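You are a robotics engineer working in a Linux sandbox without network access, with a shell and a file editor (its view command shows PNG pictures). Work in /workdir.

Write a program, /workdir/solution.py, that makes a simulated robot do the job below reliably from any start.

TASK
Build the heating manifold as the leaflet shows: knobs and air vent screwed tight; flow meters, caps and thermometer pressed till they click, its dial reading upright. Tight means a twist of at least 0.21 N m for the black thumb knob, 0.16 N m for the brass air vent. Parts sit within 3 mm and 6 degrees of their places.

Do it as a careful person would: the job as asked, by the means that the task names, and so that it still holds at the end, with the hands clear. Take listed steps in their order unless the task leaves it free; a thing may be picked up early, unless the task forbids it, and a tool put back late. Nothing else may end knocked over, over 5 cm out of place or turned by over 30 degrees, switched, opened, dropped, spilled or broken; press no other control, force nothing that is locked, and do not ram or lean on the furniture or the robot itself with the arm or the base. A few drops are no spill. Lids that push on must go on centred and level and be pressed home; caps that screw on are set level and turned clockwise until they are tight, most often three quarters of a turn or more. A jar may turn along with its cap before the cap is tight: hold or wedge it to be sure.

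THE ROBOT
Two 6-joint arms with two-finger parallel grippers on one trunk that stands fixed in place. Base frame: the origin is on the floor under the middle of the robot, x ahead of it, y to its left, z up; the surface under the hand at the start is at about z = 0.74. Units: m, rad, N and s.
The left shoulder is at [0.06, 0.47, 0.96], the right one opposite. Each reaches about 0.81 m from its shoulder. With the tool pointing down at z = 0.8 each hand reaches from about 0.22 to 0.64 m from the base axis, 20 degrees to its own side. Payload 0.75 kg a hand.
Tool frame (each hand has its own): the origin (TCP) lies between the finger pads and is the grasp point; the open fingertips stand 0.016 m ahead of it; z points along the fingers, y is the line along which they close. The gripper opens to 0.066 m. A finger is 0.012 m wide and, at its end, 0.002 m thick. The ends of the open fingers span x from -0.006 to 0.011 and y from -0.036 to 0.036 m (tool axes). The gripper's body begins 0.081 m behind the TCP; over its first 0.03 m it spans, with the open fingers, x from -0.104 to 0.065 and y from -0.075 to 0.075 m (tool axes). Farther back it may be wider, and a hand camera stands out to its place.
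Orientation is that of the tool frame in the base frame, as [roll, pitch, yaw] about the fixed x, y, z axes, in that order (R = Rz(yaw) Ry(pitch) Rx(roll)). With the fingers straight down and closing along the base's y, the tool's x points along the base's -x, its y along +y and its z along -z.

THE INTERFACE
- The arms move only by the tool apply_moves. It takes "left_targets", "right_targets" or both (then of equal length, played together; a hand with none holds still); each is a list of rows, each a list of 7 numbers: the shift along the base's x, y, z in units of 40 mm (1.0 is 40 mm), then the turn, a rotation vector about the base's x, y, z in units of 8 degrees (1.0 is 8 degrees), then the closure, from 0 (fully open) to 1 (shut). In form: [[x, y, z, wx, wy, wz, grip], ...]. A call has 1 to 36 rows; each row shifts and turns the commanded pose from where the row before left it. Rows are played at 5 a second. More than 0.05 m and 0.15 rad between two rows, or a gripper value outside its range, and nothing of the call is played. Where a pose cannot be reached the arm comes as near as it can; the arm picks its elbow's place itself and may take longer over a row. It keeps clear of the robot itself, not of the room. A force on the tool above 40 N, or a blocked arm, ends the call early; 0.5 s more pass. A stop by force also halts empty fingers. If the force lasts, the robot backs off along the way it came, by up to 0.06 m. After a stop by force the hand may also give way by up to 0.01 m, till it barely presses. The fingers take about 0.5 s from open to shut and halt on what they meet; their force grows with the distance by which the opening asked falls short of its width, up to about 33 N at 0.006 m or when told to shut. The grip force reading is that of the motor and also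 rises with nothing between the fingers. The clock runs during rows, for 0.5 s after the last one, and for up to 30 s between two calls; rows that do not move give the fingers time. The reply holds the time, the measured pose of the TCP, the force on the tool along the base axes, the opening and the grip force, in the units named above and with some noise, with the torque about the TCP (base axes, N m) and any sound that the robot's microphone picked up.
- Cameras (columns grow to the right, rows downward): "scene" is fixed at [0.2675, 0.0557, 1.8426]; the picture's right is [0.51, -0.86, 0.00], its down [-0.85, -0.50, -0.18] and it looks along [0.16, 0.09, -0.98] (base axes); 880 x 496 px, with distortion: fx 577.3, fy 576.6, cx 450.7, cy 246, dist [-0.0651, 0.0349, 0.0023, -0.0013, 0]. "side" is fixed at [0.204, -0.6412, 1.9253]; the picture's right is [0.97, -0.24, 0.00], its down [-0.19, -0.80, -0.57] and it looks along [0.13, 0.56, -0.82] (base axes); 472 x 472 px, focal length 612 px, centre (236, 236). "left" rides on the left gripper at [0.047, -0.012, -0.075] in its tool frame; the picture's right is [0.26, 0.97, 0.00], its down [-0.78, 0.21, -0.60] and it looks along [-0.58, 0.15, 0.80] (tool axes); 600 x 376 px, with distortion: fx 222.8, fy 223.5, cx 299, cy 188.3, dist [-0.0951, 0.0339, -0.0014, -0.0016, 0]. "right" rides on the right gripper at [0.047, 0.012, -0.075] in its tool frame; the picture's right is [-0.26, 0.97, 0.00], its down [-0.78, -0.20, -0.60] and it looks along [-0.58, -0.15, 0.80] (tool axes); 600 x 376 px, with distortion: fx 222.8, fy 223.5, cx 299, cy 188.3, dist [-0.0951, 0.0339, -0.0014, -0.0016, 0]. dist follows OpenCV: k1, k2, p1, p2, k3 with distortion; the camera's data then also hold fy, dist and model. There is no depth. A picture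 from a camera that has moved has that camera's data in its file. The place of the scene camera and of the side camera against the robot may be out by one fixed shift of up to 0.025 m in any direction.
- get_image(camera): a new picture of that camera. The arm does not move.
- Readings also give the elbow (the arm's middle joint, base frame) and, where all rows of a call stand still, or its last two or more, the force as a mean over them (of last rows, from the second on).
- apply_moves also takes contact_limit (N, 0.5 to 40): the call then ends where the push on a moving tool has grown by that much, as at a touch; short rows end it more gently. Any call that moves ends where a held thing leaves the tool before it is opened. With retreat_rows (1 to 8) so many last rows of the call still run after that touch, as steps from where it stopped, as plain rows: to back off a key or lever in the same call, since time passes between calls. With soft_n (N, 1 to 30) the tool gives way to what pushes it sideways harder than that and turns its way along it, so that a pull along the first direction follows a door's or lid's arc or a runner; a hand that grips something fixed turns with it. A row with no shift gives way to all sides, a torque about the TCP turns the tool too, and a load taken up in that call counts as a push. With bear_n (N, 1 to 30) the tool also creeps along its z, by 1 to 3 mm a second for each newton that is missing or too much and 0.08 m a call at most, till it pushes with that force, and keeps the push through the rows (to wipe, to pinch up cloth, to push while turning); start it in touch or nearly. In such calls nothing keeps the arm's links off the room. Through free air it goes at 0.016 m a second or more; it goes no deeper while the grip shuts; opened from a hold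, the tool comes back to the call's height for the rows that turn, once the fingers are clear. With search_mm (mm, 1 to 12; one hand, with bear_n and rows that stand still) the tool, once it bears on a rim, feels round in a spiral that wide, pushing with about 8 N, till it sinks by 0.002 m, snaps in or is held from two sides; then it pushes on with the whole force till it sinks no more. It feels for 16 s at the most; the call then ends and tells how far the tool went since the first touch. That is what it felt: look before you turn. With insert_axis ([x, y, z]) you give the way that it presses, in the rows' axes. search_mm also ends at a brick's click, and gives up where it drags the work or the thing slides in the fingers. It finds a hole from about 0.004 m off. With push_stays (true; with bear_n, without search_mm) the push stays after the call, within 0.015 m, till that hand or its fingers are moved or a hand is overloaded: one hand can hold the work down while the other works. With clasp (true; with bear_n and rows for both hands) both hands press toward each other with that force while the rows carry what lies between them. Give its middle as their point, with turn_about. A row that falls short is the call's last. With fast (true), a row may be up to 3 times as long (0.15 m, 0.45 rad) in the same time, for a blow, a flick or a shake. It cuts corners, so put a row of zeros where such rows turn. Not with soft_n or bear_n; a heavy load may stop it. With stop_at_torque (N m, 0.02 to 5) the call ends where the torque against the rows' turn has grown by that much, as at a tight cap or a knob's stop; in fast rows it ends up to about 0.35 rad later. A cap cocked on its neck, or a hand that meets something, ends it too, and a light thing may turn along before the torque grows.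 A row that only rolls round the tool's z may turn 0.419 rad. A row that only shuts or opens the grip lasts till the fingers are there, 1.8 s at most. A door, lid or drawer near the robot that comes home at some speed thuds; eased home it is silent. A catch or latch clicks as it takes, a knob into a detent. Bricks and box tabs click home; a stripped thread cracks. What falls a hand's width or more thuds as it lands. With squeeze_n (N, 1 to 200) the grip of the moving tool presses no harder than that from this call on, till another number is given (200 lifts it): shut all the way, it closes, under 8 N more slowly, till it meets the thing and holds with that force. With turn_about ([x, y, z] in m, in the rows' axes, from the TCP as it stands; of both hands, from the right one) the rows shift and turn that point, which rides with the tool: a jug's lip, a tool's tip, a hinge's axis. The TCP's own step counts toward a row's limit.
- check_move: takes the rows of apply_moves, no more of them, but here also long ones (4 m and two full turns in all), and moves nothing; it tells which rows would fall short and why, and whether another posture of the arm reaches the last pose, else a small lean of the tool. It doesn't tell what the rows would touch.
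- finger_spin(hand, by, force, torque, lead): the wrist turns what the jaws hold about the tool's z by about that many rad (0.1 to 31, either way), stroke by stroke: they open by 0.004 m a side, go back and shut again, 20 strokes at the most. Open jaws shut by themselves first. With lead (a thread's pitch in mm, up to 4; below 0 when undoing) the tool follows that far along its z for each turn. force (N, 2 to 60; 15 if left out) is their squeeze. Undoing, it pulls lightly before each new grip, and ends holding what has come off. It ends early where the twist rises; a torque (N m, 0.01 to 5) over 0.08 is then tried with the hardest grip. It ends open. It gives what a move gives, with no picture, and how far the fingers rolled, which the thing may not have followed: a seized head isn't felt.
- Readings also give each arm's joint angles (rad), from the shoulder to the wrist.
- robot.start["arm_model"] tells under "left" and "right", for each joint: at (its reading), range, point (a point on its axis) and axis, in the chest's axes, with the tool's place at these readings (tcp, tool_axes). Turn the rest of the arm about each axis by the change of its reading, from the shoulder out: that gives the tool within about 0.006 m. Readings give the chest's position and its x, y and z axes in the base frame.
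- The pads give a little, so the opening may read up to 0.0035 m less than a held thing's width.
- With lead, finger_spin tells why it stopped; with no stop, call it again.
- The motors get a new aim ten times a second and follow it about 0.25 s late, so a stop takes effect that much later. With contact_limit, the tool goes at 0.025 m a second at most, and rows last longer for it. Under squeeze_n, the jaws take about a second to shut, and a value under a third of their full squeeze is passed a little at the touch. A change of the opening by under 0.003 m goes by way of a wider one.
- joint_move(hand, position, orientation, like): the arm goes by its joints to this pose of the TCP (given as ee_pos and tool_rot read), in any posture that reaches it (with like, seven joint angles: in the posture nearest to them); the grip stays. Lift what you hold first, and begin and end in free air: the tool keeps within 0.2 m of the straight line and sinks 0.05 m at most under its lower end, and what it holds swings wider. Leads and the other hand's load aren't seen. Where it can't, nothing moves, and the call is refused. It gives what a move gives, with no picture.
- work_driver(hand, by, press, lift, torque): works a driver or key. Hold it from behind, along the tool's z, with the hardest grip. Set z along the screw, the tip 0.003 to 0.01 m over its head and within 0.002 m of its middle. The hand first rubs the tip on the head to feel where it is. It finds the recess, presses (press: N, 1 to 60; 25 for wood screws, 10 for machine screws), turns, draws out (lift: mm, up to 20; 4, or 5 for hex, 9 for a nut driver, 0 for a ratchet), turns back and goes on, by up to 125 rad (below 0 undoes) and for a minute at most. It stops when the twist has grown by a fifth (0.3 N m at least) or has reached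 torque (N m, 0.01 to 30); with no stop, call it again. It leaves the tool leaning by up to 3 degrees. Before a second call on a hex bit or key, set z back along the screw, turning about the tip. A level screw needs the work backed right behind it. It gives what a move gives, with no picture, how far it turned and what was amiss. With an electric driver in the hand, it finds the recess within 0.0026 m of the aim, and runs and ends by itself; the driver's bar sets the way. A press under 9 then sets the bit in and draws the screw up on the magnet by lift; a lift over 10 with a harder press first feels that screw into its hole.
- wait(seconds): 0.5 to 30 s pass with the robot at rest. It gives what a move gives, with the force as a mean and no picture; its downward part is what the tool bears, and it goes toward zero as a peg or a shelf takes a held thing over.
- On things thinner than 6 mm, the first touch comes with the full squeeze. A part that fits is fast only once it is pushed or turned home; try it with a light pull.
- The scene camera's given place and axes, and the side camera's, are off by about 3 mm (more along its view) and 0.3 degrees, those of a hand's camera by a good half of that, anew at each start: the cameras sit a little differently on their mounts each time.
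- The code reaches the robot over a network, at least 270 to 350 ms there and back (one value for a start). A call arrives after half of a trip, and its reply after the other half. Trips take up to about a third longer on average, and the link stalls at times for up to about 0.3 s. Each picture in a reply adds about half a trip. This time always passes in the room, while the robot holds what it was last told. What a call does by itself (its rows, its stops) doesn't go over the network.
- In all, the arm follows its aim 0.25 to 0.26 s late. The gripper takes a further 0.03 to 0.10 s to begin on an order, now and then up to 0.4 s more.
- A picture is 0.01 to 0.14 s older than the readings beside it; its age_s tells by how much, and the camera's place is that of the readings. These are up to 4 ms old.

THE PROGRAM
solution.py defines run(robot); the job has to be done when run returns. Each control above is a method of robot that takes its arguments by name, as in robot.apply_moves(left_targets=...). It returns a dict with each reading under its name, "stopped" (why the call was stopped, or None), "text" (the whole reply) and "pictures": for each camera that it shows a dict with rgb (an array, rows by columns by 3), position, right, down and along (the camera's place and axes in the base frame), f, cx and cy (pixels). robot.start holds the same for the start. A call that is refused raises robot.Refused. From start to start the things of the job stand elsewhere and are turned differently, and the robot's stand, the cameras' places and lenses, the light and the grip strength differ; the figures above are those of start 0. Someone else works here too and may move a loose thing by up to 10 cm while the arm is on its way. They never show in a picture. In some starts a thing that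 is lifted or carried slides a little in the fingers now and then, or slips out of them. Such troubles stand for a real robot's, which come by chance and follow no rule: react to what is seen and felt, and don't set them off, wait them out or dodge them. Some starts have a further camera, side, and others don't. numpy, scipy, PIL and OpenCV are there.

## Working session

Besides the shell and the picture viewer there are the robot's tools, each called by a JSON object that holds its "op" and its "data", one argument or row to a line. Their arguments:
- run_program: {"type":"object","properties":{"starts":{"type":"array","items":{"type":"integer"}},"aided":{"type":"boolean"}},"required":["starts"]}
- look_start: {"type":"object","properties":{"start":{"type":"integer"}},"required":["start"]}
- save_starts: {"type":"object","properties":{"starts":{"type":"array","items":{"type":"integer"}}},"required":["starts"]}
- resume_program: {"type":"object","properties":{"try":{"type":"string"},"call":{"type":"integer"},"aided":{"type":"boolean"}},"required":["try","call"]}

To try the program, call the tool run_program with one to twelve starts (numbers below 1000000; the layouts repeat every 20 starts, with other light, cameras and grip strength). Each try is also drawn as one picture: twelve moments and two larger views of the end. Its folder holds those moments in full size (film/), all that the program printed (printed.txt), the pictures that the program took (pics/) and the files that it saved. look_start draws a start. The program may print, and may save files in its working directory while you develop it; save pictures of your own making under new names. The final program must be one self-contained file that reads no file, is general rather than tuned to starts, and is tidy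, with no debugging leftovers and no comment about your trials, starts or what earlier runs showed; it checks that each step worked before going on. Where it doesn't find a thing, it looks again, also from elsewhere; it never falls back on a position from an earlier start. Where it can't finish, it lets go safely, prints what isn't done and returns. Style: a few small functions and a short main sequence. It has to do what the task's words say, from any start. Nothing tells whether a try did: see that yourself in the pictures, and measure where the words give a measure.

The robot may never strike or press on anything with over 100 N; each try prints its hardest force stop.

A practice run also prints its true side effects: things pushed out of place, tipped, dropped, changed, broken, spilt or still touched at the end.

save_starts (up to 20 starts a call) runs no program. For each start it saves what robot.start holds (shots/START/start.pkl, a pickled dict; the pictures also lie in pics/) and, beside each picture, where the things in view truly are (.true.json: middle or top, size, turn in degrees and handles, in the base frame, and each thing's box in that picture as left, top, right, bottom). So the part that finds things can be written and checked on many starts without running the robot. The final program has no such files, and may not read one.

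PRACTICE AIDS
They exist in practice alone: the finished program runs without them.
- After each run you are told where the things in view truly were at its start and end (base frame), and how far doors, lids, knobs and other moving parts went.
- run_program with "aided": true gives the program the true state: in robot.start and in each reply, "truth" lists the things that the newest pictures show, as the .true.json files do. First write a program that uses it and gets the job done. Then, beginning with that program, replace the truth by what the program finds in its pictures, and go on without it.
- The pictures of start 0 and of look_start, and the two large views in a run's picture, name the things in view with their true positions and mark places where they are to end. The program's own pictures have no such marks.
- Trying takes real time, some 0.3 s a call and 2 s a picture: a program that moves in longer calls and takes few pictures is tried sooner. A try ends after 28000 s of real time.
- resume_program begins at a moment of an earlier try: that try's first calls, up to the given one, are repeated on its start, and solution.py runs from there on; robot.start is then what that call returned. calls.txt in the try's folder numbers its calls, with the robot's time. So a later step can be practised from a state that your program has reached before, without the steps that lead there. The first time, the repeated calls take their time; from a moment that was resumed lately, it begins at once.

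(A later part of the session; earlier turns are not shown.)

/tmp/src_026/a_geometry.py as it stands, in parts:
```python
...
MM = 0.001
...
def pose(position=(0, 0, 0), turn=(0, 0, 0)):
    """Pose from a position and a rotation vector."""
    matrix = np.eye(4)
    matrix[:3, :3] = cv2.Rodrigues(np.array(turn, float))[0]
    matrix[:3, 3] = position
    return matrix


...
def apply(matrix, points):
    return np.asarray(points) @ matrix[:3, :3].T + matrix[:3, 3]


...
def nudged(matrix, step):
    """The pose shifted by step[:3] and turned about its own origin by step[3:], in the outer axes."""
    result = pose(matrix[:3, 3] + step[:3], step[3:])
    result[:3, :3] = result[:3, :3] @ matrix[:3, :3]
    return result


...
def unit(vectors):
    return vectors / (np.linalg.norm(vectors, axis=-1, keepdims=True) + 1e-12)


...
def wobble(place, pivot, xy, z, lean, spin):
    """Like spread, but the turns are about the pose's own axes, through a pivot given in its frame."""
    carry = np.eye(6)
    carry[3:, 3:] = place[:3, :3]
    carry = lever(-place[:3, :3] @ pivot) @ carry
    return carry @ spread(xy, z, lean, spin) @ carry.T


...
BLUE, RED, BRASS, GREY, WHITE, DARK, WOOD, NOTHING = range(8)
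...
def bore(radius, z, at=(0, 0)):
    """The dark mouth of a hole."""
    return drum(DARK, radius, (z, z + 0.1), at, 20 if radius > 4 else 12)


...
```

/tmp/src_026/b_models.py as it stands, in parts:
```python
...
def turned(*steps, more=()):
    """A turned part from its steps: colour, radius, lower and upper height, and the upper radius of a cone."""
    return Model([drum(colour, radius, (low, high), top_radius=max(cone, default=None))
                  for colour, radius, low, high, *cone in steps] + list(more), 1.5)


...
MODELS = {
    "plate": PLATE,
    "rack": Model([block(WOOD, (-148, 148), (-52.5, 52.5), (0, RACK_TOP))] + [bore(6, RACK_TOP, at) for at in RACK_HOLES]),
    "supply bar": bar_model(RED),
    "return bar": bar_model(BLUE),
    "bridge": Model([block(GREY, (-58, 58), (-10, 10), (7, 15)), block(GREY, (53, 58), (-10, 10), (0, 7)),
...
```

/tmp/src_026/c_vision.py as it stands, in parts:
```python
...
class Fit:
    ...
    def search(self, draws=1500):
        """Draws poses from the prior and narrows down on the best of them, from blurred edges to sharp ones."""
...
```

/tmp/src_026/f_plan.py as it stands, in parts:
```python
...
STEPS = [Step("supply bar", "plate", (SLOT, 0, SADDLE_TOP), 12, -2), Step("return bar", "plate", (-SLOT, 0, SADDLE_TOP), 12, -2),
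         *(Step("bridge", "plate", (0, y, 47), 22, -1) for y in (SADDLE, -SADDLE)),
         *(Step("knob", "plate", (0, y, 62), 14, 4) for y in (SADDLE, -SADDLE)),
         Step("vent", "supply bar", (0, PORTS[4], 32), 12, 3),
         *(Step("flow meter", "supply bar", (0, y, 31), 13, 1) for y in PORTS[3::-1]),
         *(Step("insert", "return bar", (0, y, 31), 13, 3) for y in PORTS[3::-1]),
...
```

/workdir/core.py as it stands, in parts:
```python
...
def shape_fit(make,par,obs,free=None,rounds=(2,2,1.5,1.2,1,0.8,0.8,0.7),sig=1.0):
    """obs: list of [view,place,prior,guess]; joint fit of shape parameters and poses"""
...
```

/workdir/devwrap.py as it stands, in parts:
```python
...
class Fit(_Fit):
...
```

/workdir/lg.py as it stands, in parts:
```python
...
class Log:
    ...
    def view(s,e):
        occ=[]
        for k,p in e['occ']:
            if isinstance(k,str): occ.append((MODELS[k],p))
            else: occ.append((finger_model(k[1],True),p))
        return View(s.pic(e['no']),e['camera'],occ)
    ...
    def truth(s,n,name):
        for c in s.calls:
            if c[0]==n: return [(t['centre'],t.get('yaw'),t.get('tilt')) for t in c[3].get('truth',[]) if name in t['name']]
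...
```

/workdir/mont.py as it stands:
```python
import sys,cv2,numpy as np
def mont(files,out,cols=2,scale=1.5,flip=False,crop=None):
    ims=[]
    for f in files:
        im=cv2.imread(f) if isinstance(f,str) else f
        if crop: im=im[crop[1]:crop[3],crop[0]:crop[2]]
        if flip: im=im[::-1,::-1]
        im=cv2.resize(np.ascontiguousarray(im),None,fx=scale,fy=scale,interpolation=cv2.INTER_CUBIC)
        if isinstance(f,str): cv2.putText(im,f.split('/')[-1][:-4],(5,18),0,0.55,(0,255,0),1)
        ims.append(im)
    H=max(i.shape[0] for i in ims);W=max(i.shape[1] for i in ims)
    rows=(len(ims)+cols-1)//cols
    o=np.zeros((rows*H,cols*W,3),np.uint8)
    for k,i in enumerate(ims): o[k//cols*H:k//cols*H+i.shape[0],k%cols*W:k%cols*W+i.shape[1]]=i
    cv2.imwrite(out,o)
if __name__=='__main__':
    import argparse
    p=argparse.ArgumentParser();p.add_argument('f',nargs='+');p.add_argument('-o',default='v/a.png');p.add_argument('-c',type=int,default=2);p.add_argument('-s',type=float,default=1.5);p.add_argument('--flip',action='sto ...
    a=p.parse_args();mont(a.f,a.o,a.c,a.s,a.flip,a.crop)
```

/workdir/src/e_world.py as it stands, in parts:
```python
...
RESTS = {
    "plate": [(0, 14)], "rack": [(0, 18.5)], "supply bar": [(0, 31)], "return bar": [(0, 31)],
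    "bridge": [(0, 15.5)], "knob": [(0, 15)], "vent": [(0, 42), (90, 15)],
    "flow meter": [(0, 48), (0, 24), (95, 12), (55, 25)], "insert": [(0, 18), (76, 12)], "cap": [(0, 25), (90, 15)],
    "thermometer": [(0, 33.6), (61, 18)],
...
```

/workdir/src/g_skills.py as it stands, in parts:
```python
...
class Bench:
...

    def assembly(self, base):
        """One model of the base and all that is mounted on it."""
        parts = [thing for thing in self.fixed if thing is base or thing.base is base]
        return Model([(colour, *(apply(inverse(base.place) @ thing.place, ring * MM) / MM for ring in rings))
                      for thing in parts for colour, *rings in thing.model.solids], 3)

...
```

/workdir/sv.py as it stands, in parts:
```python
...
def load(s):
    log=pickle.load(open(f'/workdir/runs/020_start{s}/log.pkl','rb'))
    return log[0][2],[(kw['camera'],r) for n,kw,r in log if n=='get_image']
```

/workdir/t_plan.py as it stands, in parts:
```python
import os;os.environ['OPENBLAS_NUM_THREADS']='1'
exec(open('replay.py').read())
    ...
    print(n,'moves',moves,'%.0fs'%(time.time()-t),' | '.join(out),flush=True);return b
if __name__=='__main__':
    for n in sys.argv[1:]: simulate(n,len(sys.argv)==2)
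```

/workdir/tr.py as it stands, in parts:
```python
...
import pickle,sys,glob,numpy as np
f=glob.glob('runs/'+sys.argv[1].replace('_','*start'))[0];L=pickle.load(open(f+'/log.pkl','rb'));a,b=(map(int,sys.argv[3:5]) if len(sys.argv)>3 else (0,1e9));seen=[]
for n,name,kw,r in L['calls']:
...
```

View /workdir/v/a.png

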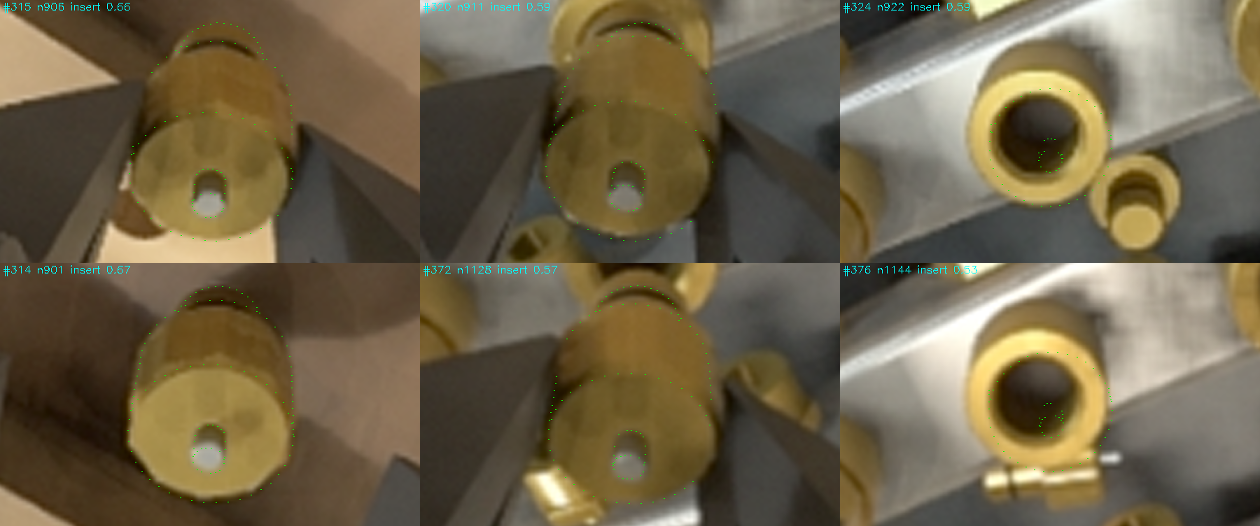

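```bash
cd /workdir && cat > he.py <<'E'
# errors of (held part - seat) in the offer pictures, against the truth
import os;os.environ['OPENBLAS_NUM_THREADS']='1'
exec(open('core.py').read())
import re,sys
np.set_printoptions(precision=1,suppress=True,linewidth=200)
NAMES={'insert':'insert','flow meter':'flow meter','cap':'cap','knob':'knob','bridge':'bridge'}
def cases(folder):
    L=pickle.load(open(folder+'/log.pkl','rb'));truth={c[0]:c[3].get('truth',[]) for c in L['calls']};ev=L['events'];step=None;lines=open(folder+'/log.txt').read().split('\n');fits=[]
    for l in lines:
        m=re.search(r'do_step (\d+)',l)
        if m: step=STEPS[int(m[1])]
        if ' offer ' in l: fits=[];k=0
        if ' pick ' in l: allf=[]
        m=re.search(r'fit#(\d+) (\D+) [01]\.',l)
        if m and step and step.kind in NAMES:
            i=int(m[1])
            if m[2]==step.kind: allf.append(i)
            if m[2]=='assembly' and i>1 and ev[i-1]['kind']==ev[i-2]['kind']==step.kind and ev[i-2]['n']==ev[i]['n']:
                near,far,a=ev[i-2],ev[i-1],ev[i];j=i-1 if far['score']>near['score']+.08 else i-2;T=truth[a['n']];site=a['place']@pose(np.array(step.seat)*MM)
                bars=[t for t in T if ('supply' if step.base!='return bar' else 'return') in t['name']];things=[t for t in T if step.kind in t['name'] and t['centre'][2]>.81]
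                if not bars or not things: continue
                c=np.array(bars[0]['centre']);seat=np.r_[c[0]+.0073,c[1],.764]+np.array(step.seat)*MM
                if step.base=='plate': seat+=(-.037,0,-.024)
                mid=MODELS[step.kind].middle;t=min(things,key=lambda t:np.hypot(*(np.array(t['centre'])-seat)[:2])-t['centre'][2])
                if np.hypot(*(np.array(t['centre'])-seat)[:2])>.015 or t['centre'][2]-seat[2]-mid[2]<.012: continue
                yield dict(kind=step.kind,i=j,a=i,first=allf,true=np.array(t['centre'])-seat,tilt=t['tilt'],site=site,L=L,folder=folder,e=ev[j],step=step)
def err(c,place): return ((apply(place,MODELS[c['kind']].middle)-c['site'][:3,3])@c['site'][:3,:3]*0+(apply(place,MODELS[c['kind']].middle)-c['site'][:3,3])-c['true'])*1000
if __name__=='__main__':
    for f in sorted(glob.glob('runs/%s_*'%sys.argv[1])):
        C=list(cases(f));out=[]
        for k in NAMES:
            E=[]
            for c in C:
                if c['kind']==k:
                    e=err(c,c['e']['place']);s=unit(c['e']['place'][:3,3]-c['e']['camera'][:3,3]);h=unit(s*(1,1,0));E.append((e@h,e@np.cross((0,0,1),h),e[2]))
            if E: out.append('%s n%d %s±%s'%(k[:4],len(E),np.mean(E,0),np.std(E,0)))
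        print(f[-3:],' '.join(out).replace('  ',' '))
E
python3 he.py 026
```

```text
160 inse n6 [ 3.5 -0.3 -3.3]±[0.8 0.1 1. ] flow n8 [-0.7 -0.  1.1]±[1. 0.3 1.5] knob n4 [ 1. -0.3 0.1]±[1.4 0.2 1.2] brid n4 [ 0.3 -0.1 0.7]±[0.7 0.6 0.9]
161 inse n8 [ 2.5 -0. -2.2]±[1.3 0.4 1.2] flow n10 [-1.3 -0.2 0.6]±[0.4 0.3 0.8] knob n4 [ 0.3 0.6 -0.8]±[0.5 1. 0.4] brid n4 [-0.5 1.2 0.4]±[0.4 0.2 0.6]
165 inse n8 [ 2.6 0.2 -3.5]±[0.7 0.3 0.9] flow n16 [0.1 0.1 0.6]±[0.4 0.3 0.3] cap n6 [-0.6 0.1 0.7]±[0.8 0.6 0.7] knob n4 [ 0.6 -0.3 0.9]±[1.6 0.5 0.7] brid n10 [-0.5 0.4 -0.1]±[0.4 0.5 0.9]
167 inse n8 [ 2.5 -0.3 -3.8]±[1.2 0.2 0.8] flow n6 [-0.5 -0.2 0.2]±[0.2 0.3 0.4] cap n6 [-1.4 0.6 0.6]±[0.4 0.6 0.3] knob n6 [-0.1 -0.3 1.2]±[0.6 0.2 1.5] brid n6 [-1.2 -0.2 -2.6]±[1.4 0.3 3.1]
168 flow n16 [-1.  0.9 2. ]±[0.6 0.4 1.1] knob n4 [ 0.3 0.7 -0.5]±[1.5 0.6 0.6] brid n4 [-0.2 1.1 0.7]±[0.7 0.2 0.3]
169 inse n8 [ 2.2 -0.6 -3.5]±[1.1 0.3 1.2] flow n6 [-1.5 -0.4 1.1]±[0.4 0.6 1.2] cap n6 [-1.7 0.1 0.9]±[0.3 0.4 0.6] knob n8 [ 1.8 0.8 -0.8]±[0.6 0.7 0.8] brid n6 [-1.1 0.3 0.8]±[0.6 0.3 0.4]
170 inse n8 [ 3.5 -0.4 -3.8]±[1.2 0.3 1.3] flow n20 [ 2.8 -0.6 -1.5]±[2.3 0.3 0.6] cap n8 [-0.8 -0.  0.1]±[0.5 0.3 0.6] knob n8 [ 0.6 0.7 -0.3]±[0.3 0.4 0.5] brid n4 [0.5 0.6 0.4]±[0.4 0.3 0.4]
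171 knob n6 [ 1.  0.6 -2.1]±[0.7 0.4 2.1] brid n8 [-0.1 -0.1 1.3]±[0.3 1.3 0.9]
173 
178 
```

```bash
cd /workdir && cat > /tmp/a.py <<'E'
exec(open('he.py').read().split("if __name__")[0])
exec(open('lg.py').read().split("if __name__")[0].split('import sys\n')[1]);exec(open('replay.py').read().split('class Replay')[0].split('\n',1)[1])
MAKE={'insert':(lambda p:turned((BRASS,p['rs'],0,p['z1']),(BRASS,p['r'],p['z1'],p['z2']),(GREY,p['rp'],p['z2'],p['z3'])),dict(rs=5.6,z1=10.5,r=9.1,z2=24.5,rp=1.7,z3=28.7)),
'flow meter':(lambda p:turned((BRASS,p['rs'],0,p['z1']),(BRASS,p['rn'],p['z1'],p['z2']),(RED,p['rr'],p['z2'],p['z3']),(WHITE,p['rw'],p['z3'],p['z4']),(WHITE,p['rw'],p['z4'],p['z5'],p['rt'])),dict(rs=5.6,z1=11,rn=10.5,z2=18,rr=9.6,z3=28.5,rw=7.7,z4=55.5,z5=58,rt=6)),
'cap':(lambda p:turned((BLUE,p['r'],p['z0'],p['z1']),(BLUE,p['r'],p['z1'],p['z2'],p['rt'])),dict(r=14,z0=0,z1=32.5,z2=35,rt=12)),
'knob':(lambda p:turned((DARK,p['rs'],0,p['z1']),(DARK,p['r'],p['z1'],p['z2']),more=[bore(3,p['z2'])]),dict(rs=8.5,z1=5,r=14.4,z2=18.5))}
obs={k:[] for k in MAKE}
for f in sorted(glob.glob('runs/026_*'))+['runs/024_start142']:
    G=Log(f);cnt=collections.Counter()
    for c in cases(f):
        k=c['kind']
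        if k in MAKE and cnt[k]<4 and c['e']['score']>.4 and not(k=='flow meter' and np.linalg.norm(err(c,c['e']['place']))>3.5):
            cnt[k]+=1;P=c['e']['place'];T=nudged(P,np.r_[-err(c,P)*MM,0,0,0]);v=G.view(c['e']);s=unit(P[:3,3]-v.camera[:3,3]);T=nudged(P,np.r_[s*((T[:3,3]-P[:3,3])@s),0,0,0])
            pr=wobble(T,MODELS[k].middle,.6,.6,2,0);obs[k].append([v,T,pr,T])
for k,(mk,par) in MAKE.items():
    print(k,len(obs[k]));shape_fit(mk,par,obs[k],rounds=(2.5,2,2,1.5,1.2,1,1,0.8,0.8,0.8),sig=.5)
E
python3 - < /tmp/a.py
```

```text
insert 28
rs=5.61(0.06), z1=9.89(0.14), r=8.85(0.03), z2=23.53(0.13), rp=1.68(0.03), z3=27.31(0.14)
flow meter 32
rs=5.76(0.06), z1=12.05(0.14), rn=10.06(0.04), z2=17.84(0.12), rr=9.58(0.03), z3=28.30(0.12), rw=7.76(0.02), z4=56.32(0.22), z5=58.56(0.13), rt=5.52(0.04)
cap 20
r=14.39(0.04), z0=0.48(0.21), z1=32.14(0.26), z2=35.27(0.16), rt=12.23(0.05)
knob 36
rs=7.63(0.20), z1=5.44(0.15), r=14.60(0.03), z2=18.04(0.13)
```

```bash
cd /workdir && python3 - <<'E'
import json,glob
for f in glob.glob('shots/120/*.true.json')+glob.glob('shots/120/pics/*scene.true.json'):
    d=json.load(open(f));d=d if isinstance(d,list) else d.get('things',d)
    print({t['name']:t['size'] for t in d});break
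E
cat > /tmp/a.py <<'E'
exec(open('he.py').read().split("if __name__")[0])
exec(open('lg.py').read().split("if __name__")[0].split('import sys\n')[1]);exec(open('replay.py').read().split('class Replay')[0].split('\n',1)[1])
NEW={'insert':turned((BRASS,5.6,0,10),(BRASS,8.8,10,23.6),(GREY,1.7,23.6,27.5)),
'flow meter':turned((BRASS,5.7,0,12),(BRASS,10.1,12,18),(RED,9.6,18,28.3),(WHITE,7.75,28.3,56.2),(WHITE,7.75,56.2,58.5,5.6)),
'cap':turned((BLUE,14.3,0,32.2),(BLUE,14.3,32.2,35.2,12.2)),
'knob':turned((DARK,8,0,5.3),(DARK,14.5,5.3,18.1),more=[bore(3,18.1)])}
R={k:[] for k in NEW}
for f in sorted(glob.glob('runs/026_*'))+['runs/024_start142']:
    G=Log(f)
    for c in cases(f):
        k=c['kind']
        if k in NEW and not(k=='flow meter' and f[-3:]=='170'):
            P=c['e']['place'];v=G.view(c['e']);s=unit(P[:3,3]-v.camera[:3,3]);h=unit(s*(1,1,0));row=[]
            T=nudged(P,np.r_[s*((-err(c,P)*MM)@s),0,0,0]);pr=G.events[c['a']-2]['prior']
            for m in (MODELS[k],NEW[k]):
                fit=Fit(v,m,T,pr);fit=Fit(v,m,fit.place,pr);e=err(c,fit.place);row+=[e@h,e@np.cross((0,0,1),h),e[2],fit.score*10]
            R[k].append(row)
for k,r in R.items(): print(k,len(r),np.mean(r,0),np.std(r,0))
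E
python3 - < /tmp/a.py
```

```text
{'red-banded supply bar': [0.28, 0.045, 0.044], 'blue-banded return bar': [0.28, 0.045, 0.044], 'clamp bridge': [0.02, 0.116, 0.015], 'brass valve insert': [0.019, 0.019, 0.029], 'black thumb knob': [0.029, 0.029, 0.019], 'flow meter': [0.023, 0.02, 0.058], 'blue valve cap': [0.028, 0.028, 0.035]}
insert 54 [ 2.2 -0.2 -2.6  5.8  0.6 -0.2  0.2  5.8] [1.3 0.5 1.5 0.4 1.1 0.5 1.3 0.5]
flow meter 68 [-0.6  0.1  0.8  5.  -0.4  0.1  0.6  5.3] [0.8 0.6 1.1 0.5 0.6 0.6 1.2 0.5]
cap 32 [-1.1  0.   0.6  5.3 -0.1  0.1 -0.3  5.4] [0.7 0.6 0.6 0.9 0.7 0.6 0.6 0.9]
knob 52 [ 0.5  0.1 -0.3  6.  -0.1  0.1  0.3  6.2] [1.1 0.9 1.4 0.5 0.8 0.8 1.4 0.6]
```

```bash
cd /workdir && ls && wc -l src/*.py && cat src/a_geometry.py src/b_models.py
```

```text
ba.py
core.py
dev.py
dev2.py
devwrap.py
exp.py
exp_011.py
exp_012.py
exp_016.py
exp_018.py
exp_019.py
exp_020.py
explib.py
explib2.py
fiterr.py
fr.py
gauge.py
he.py
jl.py
kin.py
lg.py
ll
mk.sh
mont.py
pics
plot.py
pm.py
replay.py
runs
shots
solution.py
spy.py
src
start0
sub.py
sv.py
t_dbg.py
t_find.py
t_plan.py
t_show.py
tp.sh
tr.py
v
  194 src/a_geometry.py
   79 src/b_models.py
  197 src/c_vision.py
  252 src/d_arm.py
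  202 src/e_world.py
  265 src/f_plan.py
  341 src/g_skills.py
   88 src/h_main.py
 1618 total
"""Builds the heating manifold: bars, bridges, knobs, vent, flow meters, inserts, caps, thermometer.

Every part has a small solid model. The scene camera finds the parts roughly; the hand cameras
fit the models' edges to place them exactly, and calibrate the arms against the base plate.
Poses are 4 x 4 matrices in metres; the models' measures are in millimetres.
"""
import collections
import contextlib
import functools
import itertools

import cv2
import numpy as np
from scipy.spatial.transform import Rotation

MM = 0.001
DEG = np.pi / 180
BENCH = 0.74
ON_THE_LEVEL = np.array([1, 1, 0, 0, 0, 1])


class Trouble(Exception):
    """A step did not work out."""


# ---------------------------------------------------------------- poses

def pose(position=(0, 0, 0), turn=(0, 0, 0)):
    """Pose from a position and a rotation vector."""
    matrix = np.eye(4)
    matrix[:3, :3] = cv2.Rodrigues(np.array(turn, float))[0]
    matrix[:3, 3] = position
    return matrix


def inverse(matrix):
    result = np.eye(4)
    result[:3, :3] = matrix[:3, :3].T
    result[:3, 3] = -matrix[:3, 3] @ matrix[:3, :3]
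    return result


def apply(matrix, points):
    return np.asarray(points) @ matrix[:3, :3].T + matrix[:3, 3]


def apply_each(matrices, points):
    return points @ matrices[:, :3, :3].transpose(0, 2, 1) + matrices[:, None, :3, 3]


def nudged(matrix, step):
    """The pose shifted by step[:3] and turned about its own origin by step[3:], in the outer axes."""
    result = pose(matrix[:3, 3] + step[:3], step[3:])
    result[:3, :3] = result[:3, :3] @ matrix[:3, :3]
    return result


def raised(matrix, height):
    return nudged(matrix, (0, 0, height, 0, 0, 0))


def difference(goal, start):
    """The step that nudges start into goal."""
    turn = Rotation.from_matrix(goal[:3, :3] @ start[:3, :3].T).as_rotvec()
    return np.r_[goal[:3, 3] - start[:3, 3], turn]


def lever(offset):
    """Maps a step of a pose to the step of a pose that rides with it at this offset."""
    result = np.eye(6)
    result[:3, 3:] = np.cross(np.eye(3), offset).T
    return result


def unit(vectors):
    return vectors / (np.linalg.norm(vectors, axis=-1, keepdims=True) + 1e-12)


def yaw_of(matrix):
    return np.arctan2(matrix[1, 0], matrix[0, 0])


def spread(xy, z, lean, yaw):
    """Covariance of a step, from standard deviations in millimetres and degrees."""
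    return np.diag(np.square([xy * MM, xy * MM, z * MM, lean * DEG, lean * DEG, yaw * DEG]))


def wobble(place, pivot, xy, z, lean, spin):
    """Like spread, but the turns are about the pose's own axes, through a pivot given in its frame."""
    carry = np.eye(6)
    carry[3:, 3:] = place[:3, :3]
    carry = lever(-place[:3, :3] @ pivot) @ carry
    return carry @ spread(xy, z, lean, spin) @ carry.T


def ramp(values, low, high):
    return np.clip((values - low) / (high - low), 0, 1)


# ---------------------------------------------------------------- solid models

BLUE, RED, BRASS, GREY, WHITE, DARK, WOOD, NOTHING = range(8)


def block(colour, x, y, z):
    (x0, x1), (y0, y1), (z0, z1) = sorted(x), sorted(y), sorted(z)
    ring = [(x0, y0), (x1, y0), (x1, y1), (x0, y1)]
    return colour, np.c_[ring, [z0] * 4], np.c_[ring, [z1] * 4]


def wedge(colour, lower, upper):
    """A solid between two level rectangles, each (x range, y range, z)."""
    return (colour, *(block(colour, x, y, (z, z))[1] for x, y, z in (lower, upper)))


def drum(colour, radius, z, at=(0, 0), sides=20, top_radius=None):
    angles = np.arange(sides) * 2 * np.pi / sides
    ring = np.c_[np.cos(angles), np.sin(angles)]
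    return (colour, np.c_[at + ring * radius, [z[0]] * sides],
            np.c_[at + ring * (top_radius or radius), [z[1]] * sides])


def bore(radius, z, at=(0, 0)):
    """The dark mouth of a hole."""
    return drum(DARK, radius, (z, z + 0.1), at, 20 if radius > 4 else 12)


def moved(solid, position=(0, 0, 0), turn=(0, 0, 0)):
    colour, lower, upper = solid
    return colour, apply(pose(position, turn), lower), apply(pose(position, turn), upper)


def fill(canvas, pixels, value):
    cv2.fillConvexPoly(canvas, cv2.convexHull((pixels * 16).astype(np.int32)), value, shift=4)


class Model:
    """Convex prisms, each (colour, lower ring, upper ring), with points sampled along their edges."""

    def __init__(self, solids, spacing=2.0):
        self.solids = solids
        planes, samples, self.first_plane = [], [], []
        for index, (colour, lower, upper) in enumerate(solids):
            sides = unit(np.cross(np.roll(lower, -1, 0) - lower, upper - lower))
            bottom = -unit(np.cross(lower, np.roll(lower, -1, 0)).sum(0))
            top = unit(np.cross(upper, np.roll(upper, -1, 0)).sum(0))
            self.first_plane.append(len(planes))
            planes += [np.r_[n, -n @ p * MM] for n, p in zip([*sides, bottom, top], [*lower, lower[0], upper[0]])]
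            for i in range(len(lower)):
                for a, b, faces, sharp in ((lower[i - 1], lower[i], (bottom, sides[i - 1]), True),
                                           (upper[i - 1], upper[i], (top, sides[i - 1]), True),
                                           (lower[i], upper[i], (sides[i - 1], sides[i]), len(lower) < 8)):
                    count = int(np.linalg.norm(b - a) / spacing + 0.877) or 1
                    samples += [np.r_[(a + (b - a) * (k + 0.5) / count) * MM, (b - a) / count * MM, *faces,
                                      sharp, colour, index] for k in range(count)]
        self.planes = np.array(planes, np.float32)
        samples = np.array(samples)
        colours = np.array([solid[0] for solid in solids])
        touching = (self.depths(samples[:, :3]) < 0.05 * MM) & (samples[:, 14:] != np.arange(len(solids)))
        samples = samples[~(touching & (samples[:, 13:14] == colours)).any(1)]
        self.points, self.spans, self.face_a, self.face_b = (samples[:, i:i + 3] for i in (0, 3, 6, 9))
        self.sharp, self.colour = samples[:, 12] > 0, samples[:, 13].astype(int)
        self.corners = np.vstack([ring for solid in solids for ring in solid[1:]]) * MM
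        self.middle = (self.corners.min(0) + self.corners.max(0)) / 2
        self.core = np.vstack([0.6 * ring + 0.2 * (solid[1] + solid[2]).mean(0) for solid in solids for ring in solid[1:]]) * MM

    def posed(self, place):
        """Each solid's colour and corners at this pose, the highest last."""
        solids = [(colour, apply(place, np.vstack(rings) * MM)) for colour, *rings in self.solids]
        return sorted(solids, key=lambda solid: solid[1][:, 2].max())

    def paint(self, shape, project, place, below=np.inf):
        """A picture of the colours of the solids that begin below this height."""
        canvas = np.full(shape, NOTHING, np.uint8)
        for colour, corners in self.posed(place):
            if corners[:, 2].min() < below:
                fill(canvas, project(corners), colour)
        return canvas

    def heights(self, points):
        return np.asarray(points, np.float32) @ self.planes[:, :3].T + self.planes[:, 3]

    def depths(self, points):
        """About how far each point lies outside each solid."""
        return np.maximum.reduceat(self.heights(points), self.first_plane, axis=1)

    def hides(self, points, eye, margin=-0.3 * MM):
        """Which points cannot be seen from the eye."""
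        start, end = self.heights(points) - margin, self.heights(eye) - margin
        with np.errstate(divide="ignore", invalid="ignore"):
            crossing = start / (start - end)
        enter = np.maximum.reduceat(np.where(start > 0, np.where(end > 0, 2, crossing), 0), self.first_plane, axis=1)
        leave = np.minimum.reduceat(np.where((start <= 0) & (end > 0), crossing, 1), self.first_plane, axis=1)
        return (enter < leave).any(1)


# ---------------------------------------------------------------- the things on the bench

PORTS = (84, 42, 0, -42, -84)
SLOT, SADDLE = 37, 122
PLATE_TOP, SADDLE_TOP, STUD_TOP, BAR_HEIGHT, PORT_TOP = 12, 24, 76, 30, 44
RACK_TOP = 18
RACK_HOLES = list(itertools.product((99, 35.5, -19, -71.8, -124.5), (-29.8, 29.8)))


def plate_model():
    solids = [block(DARK, (-78, 78), (-156, 156), (0, PLATE_TOP))]
    for end in (1, -1):
        y = (end * (SADDLE - 10), end * (SADDLE + 10))
        solids += [block(GREY, (-60, 60), y, (PLATE_TOP, SADDLE_TOP)), block(GREY, (-21.4, 21.4), y, (SADDLE_TOP, 33)),
                   wedge(GREY, ((-21.4, 21.4), y, 33), ((-19, 19), y, 36)), drum(GREY, 3, (36, STUD_TOP), (0, end * SADDLE), 12)]
        for row, colour in ((1, RED), (-1, BLUE)):
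            solids += [drum(GREY, 4.4, (PLATE_TOP, 16), (row * 69, end * 146), 12),
                       block(colour, (row * 25, row * 49), (end * 141, end * 148), (PLATE_TOP, 36)),
                       block(GREY, (row * 52.6, row * 60), y, (SADDLE_TOP, 33)),
                       wedge(GREY, ((row * 52.6, row * 60), y, 33), ((row * 55, row * 60), y, 36))]
    return Model(solids)


def bar_model(band):
    def beam(colour, y, half):
        ring = np.array([(2.5 - half, -half), (half - 2.5, -half), (half, 2.5 - half), (half, half - 2.5)])
        x, z = np.vstack([ring, -ring]).T
        return (colour, *(np.c_[x, [end] * 8, z + BAR_HEIGHT / 2] for end in sorted(y, reverse=True)))

    solids = [beam(GREY, (-139, 139), 15), beam(band, (102.5, 105.5), 15.15), beam(band, (-102.5, -105.5), 15.15)]
    for y in PORTS:
        solids += [drum(BRASS, 10.7, (BAR_HEIGHT, PORT_TOP), (0, y)), bore(6, PORT_TOP, (0, y))]
    for y, (radius, span) in itertools.product(PORTS[:4], ((10.5, (15, 21)), (8, (21, 30)))):
        solids.append(moved(drum(BRASS, radius, span, sides=12), (0, y, 15), (0, -np.pi / 2, 0)))
    return Model(solids)


def turned(*steps, more=()):
    """A turned part from its steps: colour, radius, lower and upper height, and the upper radius of a cone."""
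    return Model([drum(colour, radius, (low, high), top_radius=max(cone, default=None))
                  for colour, radius, low, high, *cone in steps] + list(more), 1.5)


@functools.lru_cache(None)
def finger_model(opening, solid=False):
    """Both fingers in the tool's frame: their open frames, or their bulk, which hides things."""
    solids = []
    for side in (1, -1):
        def cut(x, z):
            return x, (side * (opening / 2 + 0.102 * (16 - z)), side * (opening / 2 + 2.5 + 0.29 * (16 - z))), z
        solids += [wedge(DARK, cut((-6.8, 12.9), -1.2), cut((-0.7, 8.9), 16)),
                   wedge(DARK, cut((-25.9, -16.5), -55.4), cut((-6.8, 3), -1.2)),
                   wedge(DARK, cut((11.2, 22.6), -42.8), cut((3, 12.9), -1.2)),
                   wedge(DARK, cut((22.9, 27.3), -55.4), cut((11.2, 25.2), -42.8)),
                   wedge(DARK, cut((-25, 26), -66), cut((-25.9, 27.3), -55.4))]
        if solid:
            solids += [wedge(DARK, cut((-22, 14), -46), cut((-6, 6), -1.2)),
                       block(DARK, (-27, 30.5), (side * (opening / 2 + 6), side * (opening / 2 + 33)), (-81, -46))]
    return Model(solids, 50 if solid else 2)


PLATE = plate_model()
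MODELS = {
    "plate": PLATE,
    "rack": Model([block(WOOD, (-148, 148), (-52.5, 52.5), (0, RACK_TOP))] + [bore(6, RACK_TOP, at) for at in RACK_HOLES]),
    "supply bar": bar_model(RED),
    "return bar": bar_model(BLUE),
    "bridge": Model([block(GREY, (-58, 58), (-10, 10), (7, 15)), block(GREY, (53, 58), (-10, 10), (0, 7)),
                     block(GREY, (-58, -53), (-10, 10), (0, 7)), bore(3.6, 15)]),
    "knob": turned((DARK, 8.5, 0, 5), (DARK, 14.4, 5, 18.5), more=[bore(3, 18.5)]),
    "vent": turned((BRASS, 5.2, 0, 12), (BRASS, 9.6, 12, 18.5), (BRASS, 14.2, 18.5, 56), (DARK, 3.6, 56, 64.5)),
    "flow meter": turned((BRASS, 5.6, 0, 11), (BRASS, 10.5, 11, 18), (RED, 9.6, 18, 28.5), (WHITE, 7.7, 28.5, 55.5),
                         (WHITE, 7.7, 55.5, 58, 6)),
    "insert": turned((BRASS, 5.6, 0, 10.5), (BRASS, 9.1, 10.5, 24.5), (GREY, 1.7, 24.5, 28.7)),
    "cap": turned((BLUE, 14, 0, 32.5), (BLUE, 14, 32.5, 35, 12)),
    "thermometer": turned((BRASS, 5.6, 0, 21), (GREY, 17.5, 21, 33.5), (WHITE, 17, 33.5, 33.6)),
}
```

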